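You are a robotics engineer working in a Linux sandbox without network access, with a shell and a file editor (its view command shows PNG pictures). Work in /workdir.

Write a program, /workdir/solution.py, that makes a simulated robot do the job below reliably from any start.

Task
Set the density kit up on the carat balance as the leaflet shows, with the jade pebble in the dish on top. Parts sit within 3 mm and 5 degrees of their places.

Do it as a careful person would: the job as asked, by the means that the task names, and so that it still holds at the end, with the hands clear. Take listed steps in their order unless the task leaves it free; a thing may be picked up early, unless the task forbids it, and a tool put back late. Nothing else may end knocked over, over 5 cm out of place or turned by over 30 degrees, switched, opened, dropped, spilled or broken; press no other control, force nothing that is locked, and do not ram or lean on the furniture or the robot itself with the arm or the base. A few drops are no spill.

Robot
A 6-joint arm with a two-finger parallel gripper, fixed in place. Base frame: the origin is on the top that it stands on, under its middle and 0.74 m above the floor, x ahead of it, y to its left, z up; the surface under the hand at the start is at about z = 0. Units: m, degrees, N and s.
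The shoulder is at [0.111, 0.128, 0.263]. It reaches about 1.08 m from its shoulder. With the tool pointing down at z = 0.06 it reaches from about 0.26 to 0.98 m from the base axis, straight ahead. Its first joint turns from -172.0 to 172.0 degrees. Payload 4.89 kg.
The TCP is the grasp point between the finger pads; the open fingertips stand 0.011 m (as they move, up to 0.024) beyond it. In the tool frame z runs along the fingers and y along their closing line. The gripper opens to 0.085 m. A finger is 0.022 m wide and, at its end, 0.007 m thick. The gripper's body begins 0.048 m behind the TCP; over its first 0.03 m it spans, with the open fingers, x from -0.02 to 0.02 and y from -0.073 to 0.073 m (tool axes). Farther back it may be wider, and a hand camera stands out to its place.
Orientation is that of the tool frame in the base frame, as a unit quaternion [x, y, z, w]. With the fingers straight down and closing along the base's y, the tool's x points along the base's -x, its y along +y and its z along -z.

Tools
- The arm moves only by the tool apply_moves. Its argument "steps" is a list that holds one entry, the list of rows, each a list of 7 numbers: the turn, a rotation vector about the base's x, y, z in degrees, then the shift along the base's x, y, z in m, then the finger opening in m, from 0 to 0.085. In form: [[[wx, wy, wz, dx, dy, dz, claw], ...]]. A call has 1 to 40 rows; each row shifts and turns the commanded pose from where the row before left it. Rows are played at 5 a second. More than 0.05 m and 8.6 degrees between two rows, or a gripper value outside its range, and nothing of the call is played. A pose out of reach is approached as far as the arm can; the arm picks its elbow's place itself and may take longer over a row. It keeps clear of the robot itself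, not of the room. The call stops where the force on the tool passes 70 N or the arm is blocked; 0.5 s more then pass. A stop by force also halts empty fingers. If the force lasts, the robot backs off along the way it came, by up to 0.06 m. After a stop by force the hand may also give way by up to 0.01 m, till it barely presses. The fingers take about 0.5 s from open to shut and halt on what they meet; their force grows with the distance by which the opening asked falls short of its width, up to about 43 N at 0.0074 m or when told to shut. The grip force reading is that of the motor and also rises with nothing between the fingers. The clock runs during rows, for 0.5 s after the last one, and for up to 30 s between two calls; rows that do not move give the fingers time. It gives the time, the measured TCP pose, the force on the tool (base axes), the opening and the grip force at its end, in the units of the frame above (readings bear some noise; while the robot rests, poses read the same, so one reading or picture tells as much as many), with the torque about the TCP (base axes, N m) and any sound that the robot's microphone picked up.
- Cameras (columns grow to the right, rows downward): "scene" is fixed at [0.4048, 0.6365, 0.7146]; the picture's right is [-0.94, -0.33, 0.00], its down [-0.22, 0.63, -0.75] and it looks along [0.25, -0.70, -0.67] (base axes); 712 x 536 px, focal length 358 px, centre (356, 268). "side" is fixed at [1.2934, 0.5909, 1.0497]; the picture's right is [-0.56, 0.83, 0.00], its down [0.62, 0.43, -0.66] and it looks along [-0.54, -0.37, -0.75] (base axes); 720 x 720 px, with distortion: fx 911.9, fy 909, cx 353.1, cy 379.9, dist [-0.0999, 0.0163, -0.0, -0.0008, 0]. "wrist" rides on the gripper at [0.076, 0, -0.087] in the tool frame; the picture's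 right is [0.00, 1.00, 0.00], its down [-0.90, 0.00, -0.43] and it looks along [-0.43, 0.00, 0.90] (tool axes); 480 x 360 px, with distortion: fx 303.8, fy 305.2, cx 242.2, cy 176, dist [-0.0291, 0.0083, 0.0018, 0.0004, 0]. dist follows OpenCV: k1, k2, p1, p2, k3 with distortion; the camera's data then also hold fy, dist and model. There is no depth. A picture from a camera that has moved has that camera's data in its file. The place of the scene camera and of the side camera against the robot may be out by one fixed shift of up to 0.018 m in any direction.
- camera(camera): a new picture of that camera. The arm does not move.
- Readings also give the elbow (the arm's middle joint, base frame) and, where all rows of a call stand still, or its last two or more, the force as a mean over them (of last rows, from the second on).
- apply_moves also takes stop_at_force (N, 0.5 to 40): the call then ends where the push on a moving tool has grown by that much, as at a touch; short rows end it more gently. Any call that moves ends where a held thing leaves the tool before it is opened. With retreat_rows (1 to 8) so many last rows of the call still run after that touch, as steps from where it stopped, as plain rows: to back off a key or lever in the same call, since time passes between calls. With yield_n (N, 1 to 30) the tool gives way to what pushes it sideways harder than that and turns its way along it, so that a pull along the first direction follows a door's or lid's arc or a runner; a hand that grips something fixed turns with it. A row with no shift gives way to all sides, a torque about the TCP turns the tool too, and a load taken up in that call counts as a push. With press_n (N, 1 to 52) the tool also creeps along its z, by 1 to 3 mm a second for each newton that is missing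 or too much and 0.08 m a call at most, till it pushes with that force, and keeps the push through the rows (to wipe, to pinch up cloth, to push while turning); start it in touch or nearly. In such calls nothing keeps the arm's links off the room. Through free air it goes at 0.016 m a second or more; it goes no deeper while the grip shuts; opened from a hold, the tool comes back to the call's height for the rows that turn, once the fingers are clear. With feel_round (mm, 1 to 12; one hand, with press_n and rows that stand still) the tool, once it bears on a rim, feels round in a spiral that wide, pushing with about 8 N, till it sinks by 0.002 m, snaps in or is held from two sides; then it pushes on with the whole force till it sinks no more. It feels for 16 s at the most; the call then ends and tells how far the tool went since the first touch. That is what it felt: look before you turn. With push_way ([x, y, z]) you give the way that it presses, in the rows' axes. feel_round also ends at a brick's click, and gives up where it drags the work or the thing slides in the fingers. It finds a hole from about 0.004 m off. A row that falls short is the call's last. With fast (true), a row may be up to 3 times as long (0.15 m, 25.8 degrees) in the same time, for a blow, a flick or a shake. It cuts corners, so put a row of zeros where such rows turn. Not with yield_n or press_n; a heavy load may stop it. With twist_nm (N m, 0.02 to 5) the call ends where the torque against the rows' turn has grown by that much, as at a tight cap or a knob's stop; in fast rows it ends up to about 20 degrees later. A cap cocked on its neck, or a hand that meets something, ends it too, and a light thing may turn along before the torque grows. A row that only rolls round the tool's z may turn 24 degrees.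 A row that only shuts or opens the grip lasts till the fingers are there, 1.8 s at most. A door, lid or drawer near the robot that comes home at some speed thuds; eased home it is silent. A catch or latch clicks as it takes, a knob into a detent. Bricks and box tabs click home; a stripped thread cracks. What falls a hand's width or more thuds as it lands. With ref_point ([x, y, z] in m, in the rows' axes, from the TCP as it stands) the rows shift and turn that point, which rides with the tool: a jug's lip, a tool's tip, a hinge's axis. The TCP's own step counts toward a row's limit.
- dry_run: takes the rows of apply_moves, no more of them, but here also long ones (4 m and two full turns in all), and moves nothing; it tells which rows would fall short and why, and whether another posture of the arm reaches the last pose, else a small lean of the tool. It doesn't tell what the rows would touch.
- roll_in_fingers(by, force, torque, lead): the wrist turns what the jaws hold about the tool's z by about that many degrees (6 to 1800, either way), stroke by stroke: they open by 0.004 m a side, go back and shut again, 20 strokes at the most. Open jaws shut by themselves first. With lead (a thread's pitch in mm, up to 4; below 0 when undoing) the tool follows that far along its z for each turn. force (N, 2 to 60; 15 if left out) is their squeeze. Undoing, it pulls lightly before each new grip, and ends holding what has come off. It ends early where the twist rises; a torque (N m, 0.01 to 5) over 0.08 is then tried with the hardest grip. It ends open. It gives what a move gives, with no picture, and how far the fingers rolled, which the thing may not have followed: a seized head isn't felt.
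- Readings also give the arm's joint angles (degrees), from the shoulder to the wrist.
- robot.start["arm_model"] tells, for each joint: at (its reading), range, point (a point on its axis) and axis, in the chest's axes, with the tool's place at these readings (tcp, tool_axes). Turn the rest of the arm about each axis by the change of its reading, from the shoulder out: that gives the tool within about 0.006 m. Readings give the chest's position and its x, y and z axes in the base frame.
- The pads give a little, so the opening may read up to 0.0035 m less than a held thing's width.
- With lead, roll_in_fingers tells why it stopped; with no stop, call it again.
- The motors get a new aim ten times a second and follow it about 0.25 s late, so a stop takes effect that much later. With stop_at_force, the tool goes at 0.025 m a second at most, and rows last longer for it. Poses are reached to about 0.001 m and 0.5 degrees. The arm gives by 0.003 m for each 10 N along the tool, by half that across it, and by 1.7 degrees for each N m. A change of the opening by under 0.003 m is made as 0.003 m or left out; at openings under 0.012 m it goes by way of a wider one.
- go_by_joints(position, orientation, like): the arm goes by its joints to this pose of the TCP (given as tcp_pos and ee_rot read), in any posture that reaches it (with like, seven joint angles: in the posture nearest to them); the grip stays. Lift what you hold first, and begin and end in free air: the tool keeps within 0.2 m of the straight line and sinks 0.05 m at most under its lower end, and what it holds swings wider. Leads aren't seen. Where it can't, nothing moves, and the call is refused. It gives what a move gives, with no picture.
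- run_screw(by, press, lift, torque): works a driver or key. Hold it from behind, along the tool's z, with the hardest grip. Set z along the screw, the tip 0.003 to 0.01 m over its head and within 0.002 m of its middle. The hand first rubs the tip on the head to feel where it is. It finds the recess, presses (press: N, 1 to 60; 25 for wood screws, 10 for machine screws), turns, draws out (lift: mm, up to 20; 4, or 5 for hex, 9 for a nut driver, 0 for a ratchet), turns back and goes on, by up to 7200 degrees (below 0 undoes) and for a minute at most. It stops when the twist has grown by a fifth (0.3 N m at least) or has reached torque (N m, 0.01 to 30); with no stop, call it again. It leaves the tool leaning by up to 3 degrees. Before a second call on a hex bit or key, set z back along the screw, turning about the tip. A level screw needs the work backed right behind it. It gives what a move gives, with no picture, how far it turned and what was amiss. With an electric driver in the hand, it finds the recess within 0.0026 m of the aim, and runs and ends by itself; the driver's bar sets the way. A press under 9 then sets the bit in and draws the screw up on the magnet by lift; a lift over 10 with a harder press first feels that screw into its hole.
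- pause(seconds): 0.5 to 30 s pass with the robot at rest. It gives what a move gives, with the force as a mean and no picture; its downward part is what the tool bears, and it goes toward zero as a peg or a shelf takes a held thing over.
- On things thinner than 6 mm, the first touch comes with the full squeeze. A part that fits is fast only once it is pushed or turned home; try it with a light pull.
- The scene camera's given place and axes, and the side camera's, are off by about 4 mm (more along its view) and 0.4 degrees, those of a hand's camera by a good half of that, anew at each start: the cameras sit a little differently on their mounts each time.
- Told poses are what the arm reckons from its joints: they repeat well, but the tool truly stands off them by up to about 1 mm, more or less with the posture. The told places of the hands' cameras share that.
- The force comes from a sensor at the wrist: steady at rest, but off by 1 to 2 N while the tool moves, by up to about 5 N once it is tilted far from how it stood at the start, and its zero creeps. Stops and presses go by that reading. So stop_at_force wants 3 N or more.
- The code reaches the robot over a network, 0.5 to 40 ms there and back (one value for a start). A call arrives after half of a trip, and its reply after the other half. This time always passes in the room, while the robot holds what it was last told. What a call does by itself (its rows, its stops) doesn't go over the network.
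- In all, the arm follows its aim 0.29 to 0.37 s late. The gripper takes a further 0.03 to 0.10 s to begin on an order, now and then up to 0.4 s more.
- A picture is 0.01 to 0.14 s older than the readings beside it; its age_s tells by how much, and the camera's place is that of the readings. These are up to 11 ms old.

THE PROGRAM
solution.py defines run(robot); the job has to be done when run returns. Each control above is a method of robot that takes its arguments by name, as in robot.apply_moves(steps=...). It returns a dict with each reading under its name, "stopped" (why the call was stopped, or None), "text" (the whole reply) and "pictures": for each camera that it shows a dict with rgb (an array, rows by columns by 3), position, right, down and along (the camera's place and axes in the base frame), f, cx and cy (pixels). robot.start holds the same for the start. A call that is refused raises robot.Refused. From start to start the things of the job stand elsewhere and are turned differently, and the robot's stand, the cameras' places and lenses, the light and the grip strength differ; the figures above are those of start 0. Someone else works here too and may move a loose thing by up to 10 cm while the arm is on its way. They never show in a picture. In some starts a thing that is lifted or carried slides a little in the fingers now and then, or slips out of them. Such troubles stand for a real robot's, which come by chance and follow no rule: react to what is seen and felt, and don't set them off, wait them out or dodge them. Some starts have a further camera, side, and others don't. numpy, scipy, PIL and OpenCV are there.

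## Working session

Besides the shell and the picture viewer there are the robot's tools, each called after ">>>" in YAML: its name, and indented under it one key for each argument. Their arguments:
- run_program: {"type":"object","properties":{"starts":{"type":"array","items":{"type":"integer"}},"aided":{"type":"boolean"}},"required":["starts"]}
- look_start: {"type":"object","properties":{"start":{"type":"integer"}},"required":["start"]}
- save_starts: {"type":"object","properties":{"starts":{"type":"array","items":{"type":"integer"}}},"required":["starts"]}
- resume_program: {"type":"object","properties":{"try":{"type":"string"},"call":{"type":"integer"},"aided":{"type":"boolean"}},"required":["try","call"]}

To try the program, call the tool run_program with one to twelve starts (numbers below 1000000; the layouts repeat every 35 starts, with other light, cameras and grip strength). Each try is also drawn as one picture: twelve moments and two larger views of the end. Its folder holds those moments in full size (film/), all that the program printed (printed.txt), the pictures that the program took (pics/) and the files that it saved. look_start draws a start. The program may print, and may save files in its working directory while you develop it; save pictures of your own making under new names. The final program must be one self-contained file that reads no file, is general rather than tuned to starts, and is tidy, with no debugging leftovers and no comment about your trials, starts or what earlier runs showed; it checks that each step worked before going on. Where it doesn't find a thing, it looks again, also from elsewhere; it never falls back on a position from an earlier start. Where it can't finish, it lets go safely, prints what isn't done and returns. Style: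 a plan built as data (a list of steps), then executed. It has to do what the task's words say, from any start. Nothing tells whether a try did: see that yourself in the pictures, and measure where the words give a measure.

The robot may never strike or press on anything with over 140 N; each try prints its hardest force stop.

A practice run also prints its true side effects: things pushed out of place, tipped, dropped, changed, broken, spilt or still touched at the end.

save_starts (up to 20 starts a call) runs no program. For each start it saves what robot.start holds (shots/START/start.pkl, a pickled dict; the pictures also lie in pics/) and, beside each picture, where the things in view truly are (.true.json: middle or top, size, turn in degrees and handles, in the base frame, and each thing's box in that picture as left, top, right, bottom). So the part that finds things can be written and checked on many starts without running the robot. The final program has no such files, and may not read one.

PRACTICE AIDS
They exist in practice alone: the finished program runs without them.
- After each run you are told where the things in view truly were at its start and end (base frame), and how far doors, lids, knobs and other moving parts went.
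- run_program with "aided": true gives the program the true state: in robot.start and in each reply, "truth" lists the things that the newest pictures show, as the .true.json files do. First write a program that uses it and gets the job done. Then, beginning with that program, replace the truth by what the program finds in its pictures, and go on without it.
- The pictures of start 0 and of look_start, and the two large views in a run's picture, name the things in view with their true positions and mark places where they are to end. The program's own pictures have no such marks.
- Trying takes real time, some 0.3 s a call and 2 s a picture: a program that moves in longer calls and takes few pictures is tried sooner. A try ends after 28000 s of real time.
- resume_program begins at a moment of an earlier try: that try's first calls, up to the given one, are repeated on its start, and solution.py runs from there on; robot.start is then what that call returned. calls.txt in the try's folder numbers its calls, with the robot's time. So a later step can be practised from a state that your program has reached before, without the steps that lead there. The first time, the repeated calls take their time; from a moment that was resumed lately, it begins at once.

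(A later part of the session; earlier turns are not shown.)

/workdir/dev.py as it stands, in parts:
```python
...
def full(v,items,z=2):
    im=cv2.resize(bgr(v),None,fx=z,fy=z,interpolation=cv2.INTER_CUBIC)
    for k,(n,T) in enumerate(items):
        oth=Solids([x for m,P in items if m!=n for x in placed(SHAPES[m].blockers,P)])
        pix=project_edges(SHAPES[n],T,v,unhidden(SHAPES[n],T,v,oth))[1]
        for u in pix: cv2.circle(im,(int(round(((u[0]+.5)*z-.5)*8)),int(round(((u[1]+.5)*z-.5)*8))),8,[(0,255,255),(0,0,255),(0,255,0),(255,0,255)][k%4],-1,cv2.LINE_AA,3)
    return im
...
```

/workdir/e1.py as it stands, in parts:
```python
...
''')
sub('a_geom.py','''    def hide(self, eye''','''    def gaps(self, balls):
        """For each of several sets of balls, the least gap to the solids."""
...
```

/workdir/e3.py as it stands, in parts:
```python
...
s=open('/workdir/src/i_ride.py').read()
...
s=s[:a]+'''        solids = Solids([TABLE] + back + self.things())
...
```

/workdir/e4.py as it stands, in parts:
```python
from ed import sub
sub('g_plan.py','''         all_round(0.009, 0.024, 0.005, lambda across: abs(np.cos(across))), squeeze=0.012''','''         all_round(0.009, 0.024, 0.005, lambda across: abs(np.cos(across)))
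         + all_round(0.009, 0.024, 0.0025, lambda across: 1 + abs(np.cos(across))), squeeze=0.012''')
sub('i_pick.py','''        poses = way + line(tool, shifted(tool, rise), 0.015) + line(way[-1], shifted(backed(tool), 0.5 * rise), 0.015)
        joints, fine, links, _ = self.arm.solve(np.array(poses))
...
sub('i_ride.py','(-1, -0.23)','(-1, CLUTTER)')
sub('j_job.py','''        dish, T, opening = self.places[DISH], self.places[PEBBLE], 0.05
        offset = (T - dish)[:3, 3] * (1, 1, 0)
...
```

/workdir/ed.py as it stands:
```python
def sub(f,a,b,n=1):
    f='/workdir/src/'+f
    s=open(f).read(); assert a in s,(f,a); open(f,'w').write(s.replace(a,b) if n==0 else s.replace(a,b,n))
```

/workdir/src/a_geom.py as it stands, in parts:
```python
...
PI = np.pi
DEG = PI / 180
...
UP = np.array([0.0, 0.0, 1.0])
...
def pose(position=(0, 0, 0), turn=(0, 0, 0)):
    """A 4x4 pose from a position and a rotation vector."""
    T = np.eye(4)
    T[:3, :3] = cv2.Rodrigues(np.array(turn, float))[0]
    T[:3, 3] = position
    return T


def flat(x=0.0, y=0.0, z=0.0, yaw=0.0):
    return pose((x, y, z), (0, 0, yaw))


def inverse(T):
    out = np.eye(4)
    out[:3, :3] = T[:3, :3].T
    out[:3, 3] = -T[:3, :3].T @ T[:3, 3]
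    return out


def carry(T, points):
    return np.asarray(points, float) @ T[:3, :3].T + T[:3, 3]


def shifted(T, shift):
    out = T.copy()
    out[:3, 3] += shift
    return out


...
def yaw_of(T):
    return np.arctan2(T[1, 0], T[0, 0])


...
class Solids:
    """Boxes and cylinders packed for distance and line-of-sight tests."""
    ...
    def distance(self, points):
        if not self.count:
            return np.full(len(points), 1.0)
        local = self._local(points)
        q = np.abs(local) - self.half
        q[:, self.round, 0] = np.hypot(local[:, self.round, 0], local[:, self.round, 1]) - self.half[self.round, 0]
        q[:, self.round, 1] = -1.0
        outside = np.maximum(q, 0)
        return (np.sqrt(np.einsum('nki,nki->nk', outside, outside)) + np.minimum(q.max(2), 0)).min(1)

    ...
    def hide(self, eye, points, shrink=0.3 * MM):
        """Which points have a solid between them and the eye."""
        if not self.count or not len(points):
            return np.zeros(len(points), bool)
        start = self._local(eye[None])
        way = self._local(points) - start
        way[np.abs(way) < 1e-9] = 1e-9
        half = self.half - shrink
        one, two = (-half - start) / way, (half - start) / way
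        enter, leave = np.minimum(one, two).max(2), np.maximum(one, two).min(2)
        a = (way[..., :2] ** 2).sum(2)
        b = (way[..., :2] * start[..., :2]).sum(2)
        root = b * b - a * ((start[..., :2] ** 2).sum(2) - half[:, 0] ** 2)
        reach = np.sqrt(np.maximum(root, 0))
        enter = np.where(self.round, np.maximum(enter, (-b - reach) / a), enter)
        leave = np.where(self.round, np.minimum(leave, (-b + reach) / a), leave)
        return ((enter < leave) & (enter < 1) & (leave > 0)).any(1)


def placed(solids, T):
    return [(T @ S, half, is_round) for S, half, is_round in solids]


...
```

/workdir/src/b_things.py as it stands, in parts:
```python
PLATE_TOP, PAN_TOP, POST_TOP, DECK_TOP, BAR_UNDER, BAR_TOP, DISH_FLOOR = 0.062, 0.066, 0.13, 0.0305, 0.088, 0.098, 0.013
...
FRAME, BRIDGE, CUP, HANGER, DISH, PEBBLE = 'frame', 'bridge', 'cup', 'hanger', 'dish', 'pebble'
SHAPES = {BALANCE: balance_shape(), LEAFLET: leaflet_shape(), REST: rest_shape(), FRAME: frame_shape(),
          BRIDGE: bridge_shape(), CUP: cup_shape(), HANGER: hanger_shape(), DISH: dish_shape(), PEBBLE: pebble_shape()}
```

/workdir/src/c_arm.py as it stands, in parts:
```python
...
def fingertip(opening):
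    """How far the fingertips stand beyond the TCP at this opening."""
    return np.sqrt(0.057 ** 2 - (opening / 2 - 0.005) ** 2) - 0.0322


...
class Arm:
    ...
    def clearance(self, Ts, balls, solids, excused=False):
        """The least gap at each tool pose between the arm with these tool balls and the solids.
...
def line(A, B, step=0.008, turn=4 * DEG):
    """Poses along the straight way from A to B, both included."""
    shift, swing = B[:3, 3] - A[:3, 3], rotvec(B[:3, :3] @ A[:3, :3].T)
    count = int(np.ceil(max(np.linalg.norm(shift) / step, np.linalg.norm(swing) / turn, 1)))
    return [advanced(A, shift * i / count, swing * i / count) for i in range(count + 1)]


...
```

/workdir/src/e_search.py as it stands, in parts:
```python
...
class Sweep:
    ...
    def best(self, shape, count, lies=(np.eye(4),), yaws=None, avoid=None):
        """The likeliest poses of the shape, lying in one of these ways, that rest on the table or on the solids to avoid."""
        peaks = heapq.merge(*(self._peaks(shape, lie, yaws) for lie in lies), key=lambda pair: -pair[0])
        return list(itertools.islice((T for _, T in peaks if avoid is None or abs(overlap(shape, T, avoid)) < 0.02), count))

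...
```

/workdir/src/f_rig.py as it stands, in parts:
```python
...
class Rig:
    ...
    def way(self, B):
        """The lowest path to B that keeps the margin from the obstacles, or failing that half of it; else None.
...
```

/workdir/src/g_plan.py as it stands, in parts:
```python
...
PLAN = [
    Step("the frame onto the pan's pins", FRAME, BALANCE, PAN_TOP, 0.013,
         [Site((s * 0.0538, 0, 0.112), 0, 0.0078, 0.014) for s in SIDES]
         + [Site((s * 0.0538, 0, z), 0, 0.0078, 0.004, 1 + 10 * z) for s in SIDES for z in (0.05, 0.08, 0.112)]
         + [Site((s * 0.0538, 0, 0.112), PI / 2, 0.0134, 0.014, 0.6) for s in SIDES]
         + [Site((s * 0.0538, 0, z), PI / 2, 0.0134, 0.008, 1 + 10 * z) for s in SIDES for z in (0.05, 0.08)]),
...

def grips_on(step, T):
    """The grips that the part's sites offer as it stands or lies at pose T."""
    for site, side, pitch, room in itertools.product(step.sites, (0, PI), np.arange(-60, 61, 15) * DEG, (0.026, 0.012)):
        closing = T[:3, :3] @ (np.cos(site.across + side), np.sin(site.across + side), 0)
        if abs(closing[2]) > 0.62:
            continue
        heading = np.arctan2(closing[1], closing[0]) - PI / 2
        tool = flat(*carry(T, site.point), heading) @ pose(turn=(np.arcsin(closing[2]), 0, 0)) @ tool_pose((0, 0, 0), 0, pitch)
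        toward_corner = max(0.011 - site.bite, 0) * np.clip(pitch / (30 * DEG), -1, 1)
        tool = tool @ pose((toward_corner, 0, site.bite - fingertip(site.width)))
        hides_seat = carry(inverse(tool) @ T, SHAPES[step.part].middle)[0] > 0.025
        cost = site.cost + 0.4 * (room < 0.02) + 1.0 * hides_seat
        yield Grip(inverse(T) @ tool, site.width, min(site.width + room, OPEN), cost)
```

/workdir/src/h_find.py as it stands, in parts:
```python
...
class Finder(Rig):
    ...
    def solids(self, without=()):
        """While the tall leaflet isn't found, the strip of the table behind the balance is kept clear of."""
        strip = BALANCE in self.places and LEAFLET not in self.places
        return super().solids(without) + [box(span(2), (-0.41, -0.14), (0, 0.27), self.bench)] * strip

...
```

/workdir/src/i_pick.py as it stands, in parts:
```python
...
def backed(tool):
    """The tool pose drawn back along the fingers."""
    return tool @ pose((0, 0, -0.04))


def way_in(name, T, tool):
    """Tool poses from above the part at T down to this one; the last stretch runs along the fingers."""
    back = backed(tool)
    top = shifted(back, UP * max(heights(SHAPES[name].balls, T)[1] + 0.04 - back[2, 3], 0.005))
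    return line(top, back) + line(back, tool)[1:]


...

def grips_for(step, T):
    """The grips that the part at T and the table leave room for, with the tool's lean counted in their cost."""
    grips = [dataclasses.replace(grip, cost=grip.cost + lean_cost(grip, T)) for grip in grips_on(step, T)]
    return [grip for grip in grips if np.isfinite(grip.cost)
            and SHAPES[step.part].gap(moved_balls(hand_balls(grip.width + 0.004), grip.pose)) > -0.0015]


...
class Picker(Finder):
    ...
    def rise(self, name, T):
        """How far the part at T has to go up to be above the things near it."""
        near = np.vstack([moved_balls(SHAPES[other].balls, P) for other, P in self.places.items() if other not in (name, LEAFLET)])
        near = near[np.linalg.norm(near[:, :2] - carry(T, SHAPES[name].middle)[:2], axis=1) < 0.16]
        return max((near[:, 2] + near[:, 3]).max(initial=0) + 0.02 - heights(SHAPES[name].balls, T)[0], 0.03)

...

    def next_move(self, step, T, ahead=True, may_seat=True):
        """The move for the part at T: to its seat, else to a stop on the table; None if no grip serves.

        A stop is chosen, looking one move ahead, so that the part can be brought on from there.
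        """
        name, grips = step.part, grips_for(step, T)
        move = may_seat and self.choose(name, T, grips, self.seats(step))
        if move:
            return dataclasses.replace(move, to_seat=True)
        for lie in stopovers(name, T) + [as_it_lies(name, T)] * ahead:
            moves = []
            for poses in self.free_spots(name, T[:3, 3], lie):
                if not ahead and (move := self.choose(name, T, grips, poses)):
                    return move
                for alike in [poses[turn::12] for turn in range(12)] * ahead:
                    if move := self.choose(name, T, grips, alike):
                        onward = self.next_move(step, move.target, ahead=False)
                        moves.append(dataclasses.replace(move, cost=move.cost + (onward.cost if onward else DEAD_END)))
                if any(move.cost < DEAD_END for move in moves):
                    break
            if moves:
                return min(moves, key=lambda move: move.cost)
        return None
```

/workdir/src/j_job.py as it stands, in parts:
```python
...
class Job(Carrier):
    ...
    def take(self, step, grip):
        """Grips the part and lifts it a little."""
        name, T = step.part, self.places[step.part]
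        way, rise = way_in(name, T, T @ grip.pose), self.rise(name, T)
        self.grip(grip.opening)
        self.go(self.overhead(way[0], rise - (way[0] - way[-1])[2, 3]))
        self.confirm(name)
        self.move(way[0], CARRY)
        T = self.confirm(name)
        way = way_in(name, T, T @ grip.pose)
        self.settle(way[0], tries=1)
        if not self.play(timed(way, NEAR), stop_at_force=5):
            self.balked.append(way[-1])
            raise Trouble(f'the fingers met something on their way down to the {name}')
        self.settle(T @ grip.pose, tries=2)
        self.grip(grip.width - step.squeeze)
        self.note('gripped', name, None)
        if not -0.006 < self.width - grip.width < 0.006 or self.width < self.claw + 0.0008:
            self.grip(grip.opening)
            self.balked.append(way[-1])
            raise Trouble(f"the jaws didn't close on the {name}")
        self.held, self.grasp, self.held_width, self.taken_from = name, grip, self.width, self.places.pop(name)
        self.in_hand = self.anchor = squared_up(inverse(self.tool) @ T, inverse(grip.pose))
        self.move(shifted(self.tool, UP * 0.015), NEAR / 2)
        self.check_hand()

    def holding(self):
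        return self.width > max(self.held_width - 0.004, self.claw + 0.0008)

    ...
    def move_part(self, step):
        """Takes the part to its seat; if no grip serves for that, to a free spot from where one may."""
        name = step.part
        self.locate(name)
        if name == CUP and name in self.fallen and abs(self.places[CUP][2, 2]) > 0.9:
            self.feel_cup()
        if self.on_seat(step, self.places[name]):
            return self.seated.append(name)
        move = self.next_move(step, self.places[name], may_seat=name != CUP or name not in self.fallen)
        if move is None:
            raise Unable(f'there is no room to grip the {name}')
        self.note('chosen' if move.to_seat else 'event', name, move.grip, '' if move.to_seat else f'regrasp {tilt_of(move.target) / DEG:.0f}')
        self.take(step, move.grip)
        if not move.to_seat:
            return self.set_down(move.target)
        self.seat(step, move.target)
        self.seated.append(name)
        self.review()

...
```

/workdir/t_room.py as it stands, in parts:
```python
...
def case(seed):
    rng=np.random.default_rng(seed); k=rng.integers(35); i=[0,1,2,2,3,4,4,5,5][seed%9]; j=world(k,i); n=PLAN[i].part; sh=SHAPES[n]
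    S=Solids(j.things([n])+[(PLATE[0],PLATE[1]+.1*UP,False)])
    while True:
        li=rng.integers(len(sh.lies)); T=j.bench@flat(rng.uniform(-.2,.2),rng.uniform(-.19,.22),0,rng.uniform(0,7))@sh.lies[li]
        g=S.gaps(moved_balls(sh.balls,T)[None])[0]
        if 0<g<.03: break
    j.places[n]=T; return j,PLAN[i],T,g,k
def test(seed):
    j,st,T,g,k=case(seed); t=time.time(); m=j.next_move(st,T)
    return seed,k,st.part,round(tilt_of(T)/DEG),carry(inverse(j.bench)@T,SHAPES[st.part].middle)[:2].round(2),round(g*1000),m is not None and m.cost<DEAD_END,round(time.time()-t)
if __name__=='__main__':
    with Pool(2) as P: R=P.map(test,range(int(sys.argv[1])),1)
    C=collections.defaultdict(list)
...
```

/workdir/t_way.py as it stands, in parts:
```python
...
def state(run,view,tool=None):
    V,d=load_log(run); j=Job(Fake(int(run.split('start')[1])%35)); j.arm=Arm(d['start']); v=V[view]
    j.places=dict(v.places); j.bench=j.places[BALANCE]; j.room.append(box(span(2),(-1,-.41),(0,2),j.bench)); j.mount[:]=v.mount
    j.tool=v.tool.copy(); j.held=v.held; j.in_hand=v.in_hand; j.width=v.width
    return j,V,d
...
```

```bash
cd /workdir && python - <<'E'
from ed import sub
sub('a_geom.py','''        if not self.count:
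            return np.full(len(points), 1.0)''','''        if not self.count or not len(points):
            return np.full(len(points), 1.0)''')
sub('j_job.py',"self.width < self.claw + 0.0008:","self.width < self.claw + 0.0015:")
sub('j_job.py',"max(self.held_width - 0.004, self.claw + 0.0008)","max(self.held_width - 0.004, (self.held_width + self.claw) / 2)")
E
cat t_way.py | head -20; tail -5 runs/034_start240/notes.txt | cut -c1-150; tail -5 runs/034_start241/notes.txt | cut -c1-150; grep -h "gripped cup" runs/0[23]*/notes.txt | awk '{print substr($4,2)-substr($5,5)}' | sort -n | head -5
```

```text
from t_pick import *
import re
def state(run,view,tool=None):
    V,d=load_log(run); j=Job(Fake(int(run.split('start')[1])%35)); j.arm=Arm(d['start']); v=V[view]
    j.places=dict(v.places); j.bench=j.places[BALANCE]; j.room.append(box(span(2),(-1,-.41),(0,2),j.bench)); j.mount[:]=v.mount
    j.tool=v.tool.copy(); j.held=v.held; j.in_hand=v.in_hand; j.width=v.width
    return j,V,d
if __name__=='__main__':
    j,V,d=state('028_start25',33); j.places[BRIDGE]=j.tool@j.in_hand; j.held=None; j.width=OPEN; j.seated=[FRAME,BRIDGE]
    for h in (0.05,0.08,0.1,.15):
        T=shifted(j.tool,UP*h); q,f,l,s=j.arm.solve(T[None]); print(h,(q/DEG).round(),f,j.arm.clearance([T],j.balls(),j.obstacles()),(j.arm.limits/DEG).round()[[0,3,5]].tolist())
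[182|545] trouble pebble 
[182|546] event pebble slipped [ 0.454 -0.181  0.151]
[185|554] seated dish s0.76 n1.8 c1.0 [ 484.2 -293.9  206.8] y-73.7 t1.0 [0.8 0.2 0.9]
[189|562] seek pebble s1.00 n2.0 c1.0 [ 442.3 -178.9    1. ] y105.5 t0.0
[191|566] locate pebble s1.00 n1.0 c1.0 d[ 0.8 -0.4 -0.1] r[0.  0.  8.8]
[62|182] trouble cup 
[62|183] event cup slipped [ 0.118 -0.554  0.109]
[65|191] seated bridge s0.69 n1.9 c0.9 [ 134.7 -549.8   60.8] y89.6 t0.4 [0.1 0.4 0.4]
[69|199] seek cup s0.57 n2.9 c1.0 [ -33.5 -567.8   24.7] y81.3 t89.6
[73|207] locate cup s0.69 n4.0 c1.0 d[-0.6  0.6  0.9] r[-0.   0.4  0.2]
0.0019
0.002
0.0023
0.0023
0.0024
```

```bash
cd /workdir && sed -i 's/Job(Fake(int(run.split(.start.)\[1\])%35))/Job(Fake(int(run.split("start")[1])%35),PLAN)/' t_way.py && cat > t_240.py <<'E'
from t_way import *
for run,i in (('034_start240',5),('034_start241',2)):
    j,V,d=state(run,-1); st=PLAN[i]; n=st.part; j.seated=[s.part for s in PLAN[:i]]
    T=[e for e in d['log'] if e[0]=='note' and 'locate' in e[1]][-1][2]; j.places[n]=T
    for m,P in j.places.items(): Q=inverse(j.bench)@P; print(m,carry(Q,SHAPES[m].middle).round(3),round(yaw_of(Q)/DEG),end='; ')
    print(inverse(j.bench)[:2,3].round(2))
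    G=grips_for(st,T); S=Solids(j.solids([n])); best=[]
    for gr in G:
        tool=T@gr.pose; way,rise=way_in(n,T,tool)[::-2],UP*j.rise(n,T)
        A=way; B=line(tool,shifted(tool,rise),.015); Cc=line(way[-1],shifted(backed(tool),.5*rise),.015)
        gs=[j.arm.clearance(x,gr.hand,S).min() for x in (A,B,Cc)]
        lean=round(np.arccos(-tool[2,2])/DEG); k=np.argmin(gs)
        who=min((m for m in j.places if m!=n),key=lambda m:j.arm.clearance((A,B,Cc)[k],gr.hand,Solids(placed(SHAPES[m].solids,j.places[m]))).min()) if min(gs)>-.01 else ''
        best.append((round(min(gs)*1000),[round(x*1000) for x in gs],lean,round(gr.opening,3),who))
    print(len(G),*sorted(best,reverse=True)[:5],'way-in',*sorted(best,key=lambda b:-b[1][0])[:3],sep='\n')
E
OMP_NUM_THREADS=1 python t_240.py
```

```text
balance [0.    0.032 0.042] 0; leaflet [ 0.105 -0.238  0.135] 2; hanger rest [-0.248 -0.028  0.055] 12; frame [-0.     0.     0.139] -179; bridge [-0.    -0.     0.081] 1; cup [-0.    -0.001  0.129] 1; hanger [-0.     0.     0.161] -179; dish [ 0.    -0.001  0.217] -29; pebble [-0.11   0.052  0.009] 159; [-0.55 -0.13]
768
(1, [1, 1, 11], 15, 0.05, 'balance')
(1, [1, 1, 11], 15, 0.036, 'balance')
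(1, [1, 1, 11], 15, 0.036, 'balance')
(0, [0, 0, 19], 30, 0.05, 'balance')
(0, [0, 0, 11], 15, 0.05, 'balance')
way-in
(1, [1, 1, 11], 15, 0.05, 'balance')
(1, [1, 1, 11], 15, 0.036, 'balance')
(1, [1, 1, 11], 15, 0.036, 'balance')
balance [-0.     0.033  0.043] 0; leaflet [-0.103 -0.284  0.135] -4; hanger rest [-0.22  -0.03   0.056] 0; hanger [-0.168  0.2    0.052] 147; pebble [-0.255  0.06   0.009] -155; dish [-0.325  0.163  0.011] 0; frame [-0.     0.     0.139] -180; bridge [ 0.   -0.    0.08] 180; cup [ 0.023 -0.134  0.027] 172; [-0.55 -0.14]
180
(-3, [-3, -2, 9], 21, 0.077, 'balance')
(-5, [-5, -5, 12], 33, 0.076, 'frame')
(-5, [-5, -5, 12], 33, 0.062, 'frame')
(-6, [-6, -6, 9], 21, 0.063, 'balance')
(-11, [-11, -11, 2], 15, 0.077, '')
way-in
(-1000, [29, -1000, -1000], 21, 0.062, '')
(-1000, [28, -1000, -1000], 21, 0.076, '')
(-1000, [7, -1000, -1000], 21, 0.076, '')
```

```bash
cd /workdir && python - <<'E'
from ed import sub
sub('g_plan.py','''def grips_on(step, T):
    """The grips that the part's sites offer as it stands or lies at pose T."""
    for site, side, pitch, room in itertools.product(step.sites, (0, PI), np.arange(-60, 61, 15) * DEG, (0.026, 0.012)):
''','''EASY = [(0.026, None), (0.012, None)]
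TIGHT = [(0.008, aside) for aside in (-0.007, 0.0, 0.007)]


def grips_on(step, T, manners):
    """The grips that the part's sites offer as it stands or lies at pose T.

    manners are pairs: how much wider than the part the jaws open, and how far they sit aside (None: as the lean asks).
    """
    pitches = np.arange(-60, 61, 15) * DEG
    for site, side, pitch, (room, aside) in itertools.product(step.sites, (0, PI), pitches, manners):
''')
sub('g_plan.py','''        toward_corner = max(0.011 - site.bite, 0) * np.clip(pitch / (30 * DEG), -1, 1)
        tool = tool @ pose((toward_corner, 0, site.bite - fingertip(site.width)))
''','''        if aside is None:
            aside = max(0.011 - site.bite, 0) * np.clip(pitch / (30 * DEG), -1, 1)
        tool = tool @ pose((aside, 0, site.bite - fingertip(site.width)))
''')
sub('i_pick.py','def grips_for(step, T):','def grips_for(step, T, manners):')
sub('i_pick.py','for grip in grips_on(step, T)]','for grip in grips_on(step, T, manners)]')
sub('i_pick.py','def next_move(self, step, T, ahead=True, may_seat=True):','def next_move(self, step, T, manners=EASY, ahead=True, may_seat=True):')
sub('i_pick.py','step.part, grips_for(step, T)','step.part, grips_for(step, T, manners)')
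sub('j_job.py','''        move = self.next_move(step, self.places[name], may_seat=name != CUP or name not in self.fallen)
''','''        T, may_seat = self.places[name], name != CUP or name not in self.fallen
        move = self.next_move(step, T, EASY, may_seat=may_seat) or self.next_move(step, T, TIGHT, may_seat=may_seat)
''')
s=open('/workdir/t_room.py').read()
s=s.replace("""        li=rng.integers(len(sh.lies)); T=j.bench@flat(rng.uniform(-.2,.2),rng.uniform(-.19,.22),0,rng.uniform(0,7))@sh.lies[li]
""","""        li=rng.integers(len(sh.lies)); T=j.bench@flat(rng.uniform(-.2,.2),rng.uniform(-.19,.22),0,rng.uniform(0,7))@sh.lies[li]
        if seed>=1000:
            T=j.bench@flat(rng.uniform(-.085,.085),rng.uniform(-.085,.085),PLATE_TOP+.001,rng.uniform(0,7))@sh.lies[li]
            if i==0: T=shifted(T,UP*.017)
""")
s=s.replace("m=j.next_move(st,T)","m=j.next_move(st,T) or j.next_move(st,T,TIGHT)").replace("range(int(sys.argv[1])),1)","eval(sys.argv[1]),1)")
open('/workdir/t_room.py','w').write(s)
E
OMP_NUM_THREADS=1 timeout 570 python t_room.py "[8,15,17,39,69,88,89,98,115,116,123]"
```

```text
{('cup', 90): '0/1', ('dish', 53): '1/3', ('pebble', 0): '4/7'}
(8, (25), 'pebble', 0, ([-0.05, -0.15]), 16) 56s
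(15, (32), 'dish', 53, ([ 0.13, -0.05]), 13) 14s
(17, (25), 'pebble', 0, ([-0.11, -0.03]), 10) 58s
(39, (34), 'cup', 90, ([ 0.02, -0.13]), 3) 18s
(69, (1), 'dish', 53, ([0.13, 0.03]), 12) 13s
(116, (8), 'pebble', 0, ([-0.07, -0.12]), 17) 37s
```

```bash
cd /workdir && OMP_NUM_THREADS=1 timeout 570 python t_room.py "[s for s in range(1000,1063) if s%9 not in (0,)]"
```

```text
{('bridge', 0): '4/4', ('bridge', 90): '3/3', ('cup', 0): '10/10', ('cup', 89): '3/3', ('cup', 90): '1/1', ('dish', 0): '3/4', ('dish', 53): '4/6', ('dish', 180): '3/4', ('hanger', 0): '5/5', ('hanger', 62): '1/1', ('hanger', 94): '1/1', ('pebble', 0): '12/14'}
(1004, (25), 'dish', 53, ([-0.05, -0.08]), 3) 32s
(1006, (18), 'pebble', 0, ([ 0.05, -0.03]), 1) 100s
(1014, (20), 'dish', 0, ([-0.05,  0.03]), 0) 38s
(1031, (31), 'dish', 180, ([-0.06, -0.04]), 0) 61s
(1040, (10), 'dish', 53, ([-0.05,  0.06]), 2) 35s
(1051, (3), 'pebble', 0, ([ 0.01, -0.03]), 1) 99s
```

```bash
cd /workdir && cat build.sh && wc -l src/*.py
```

```text
#!/bin/bash
cd /workdir/src && cat [a-w]_*.py "$@" > ../solution.py
   196 src/a_geom.py
    73 src/b_shape.py
   132 src/b_things.py
   187 src/c_arm.py
   251 src/d_vision.py
   211 src/e_search.py
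   188 src/f_rig.py
   105 src/g_plan.py
   201 src/h_find.py
   161 src/i_pick.py
   129 src/i_ride.py
   350 src/j_job.py
    25 src/x_arm.py
    60 src/x_collect.py
    45 src/x_debug.py
    24 src/x_dish.py
    18 src/x_drop.py
    24 src/x_dry.py
     6 src/x_go.py
     5 src/x_peb.py
    15 src/x_resume.py
    28 src/x_survey.py
  2434 total
```

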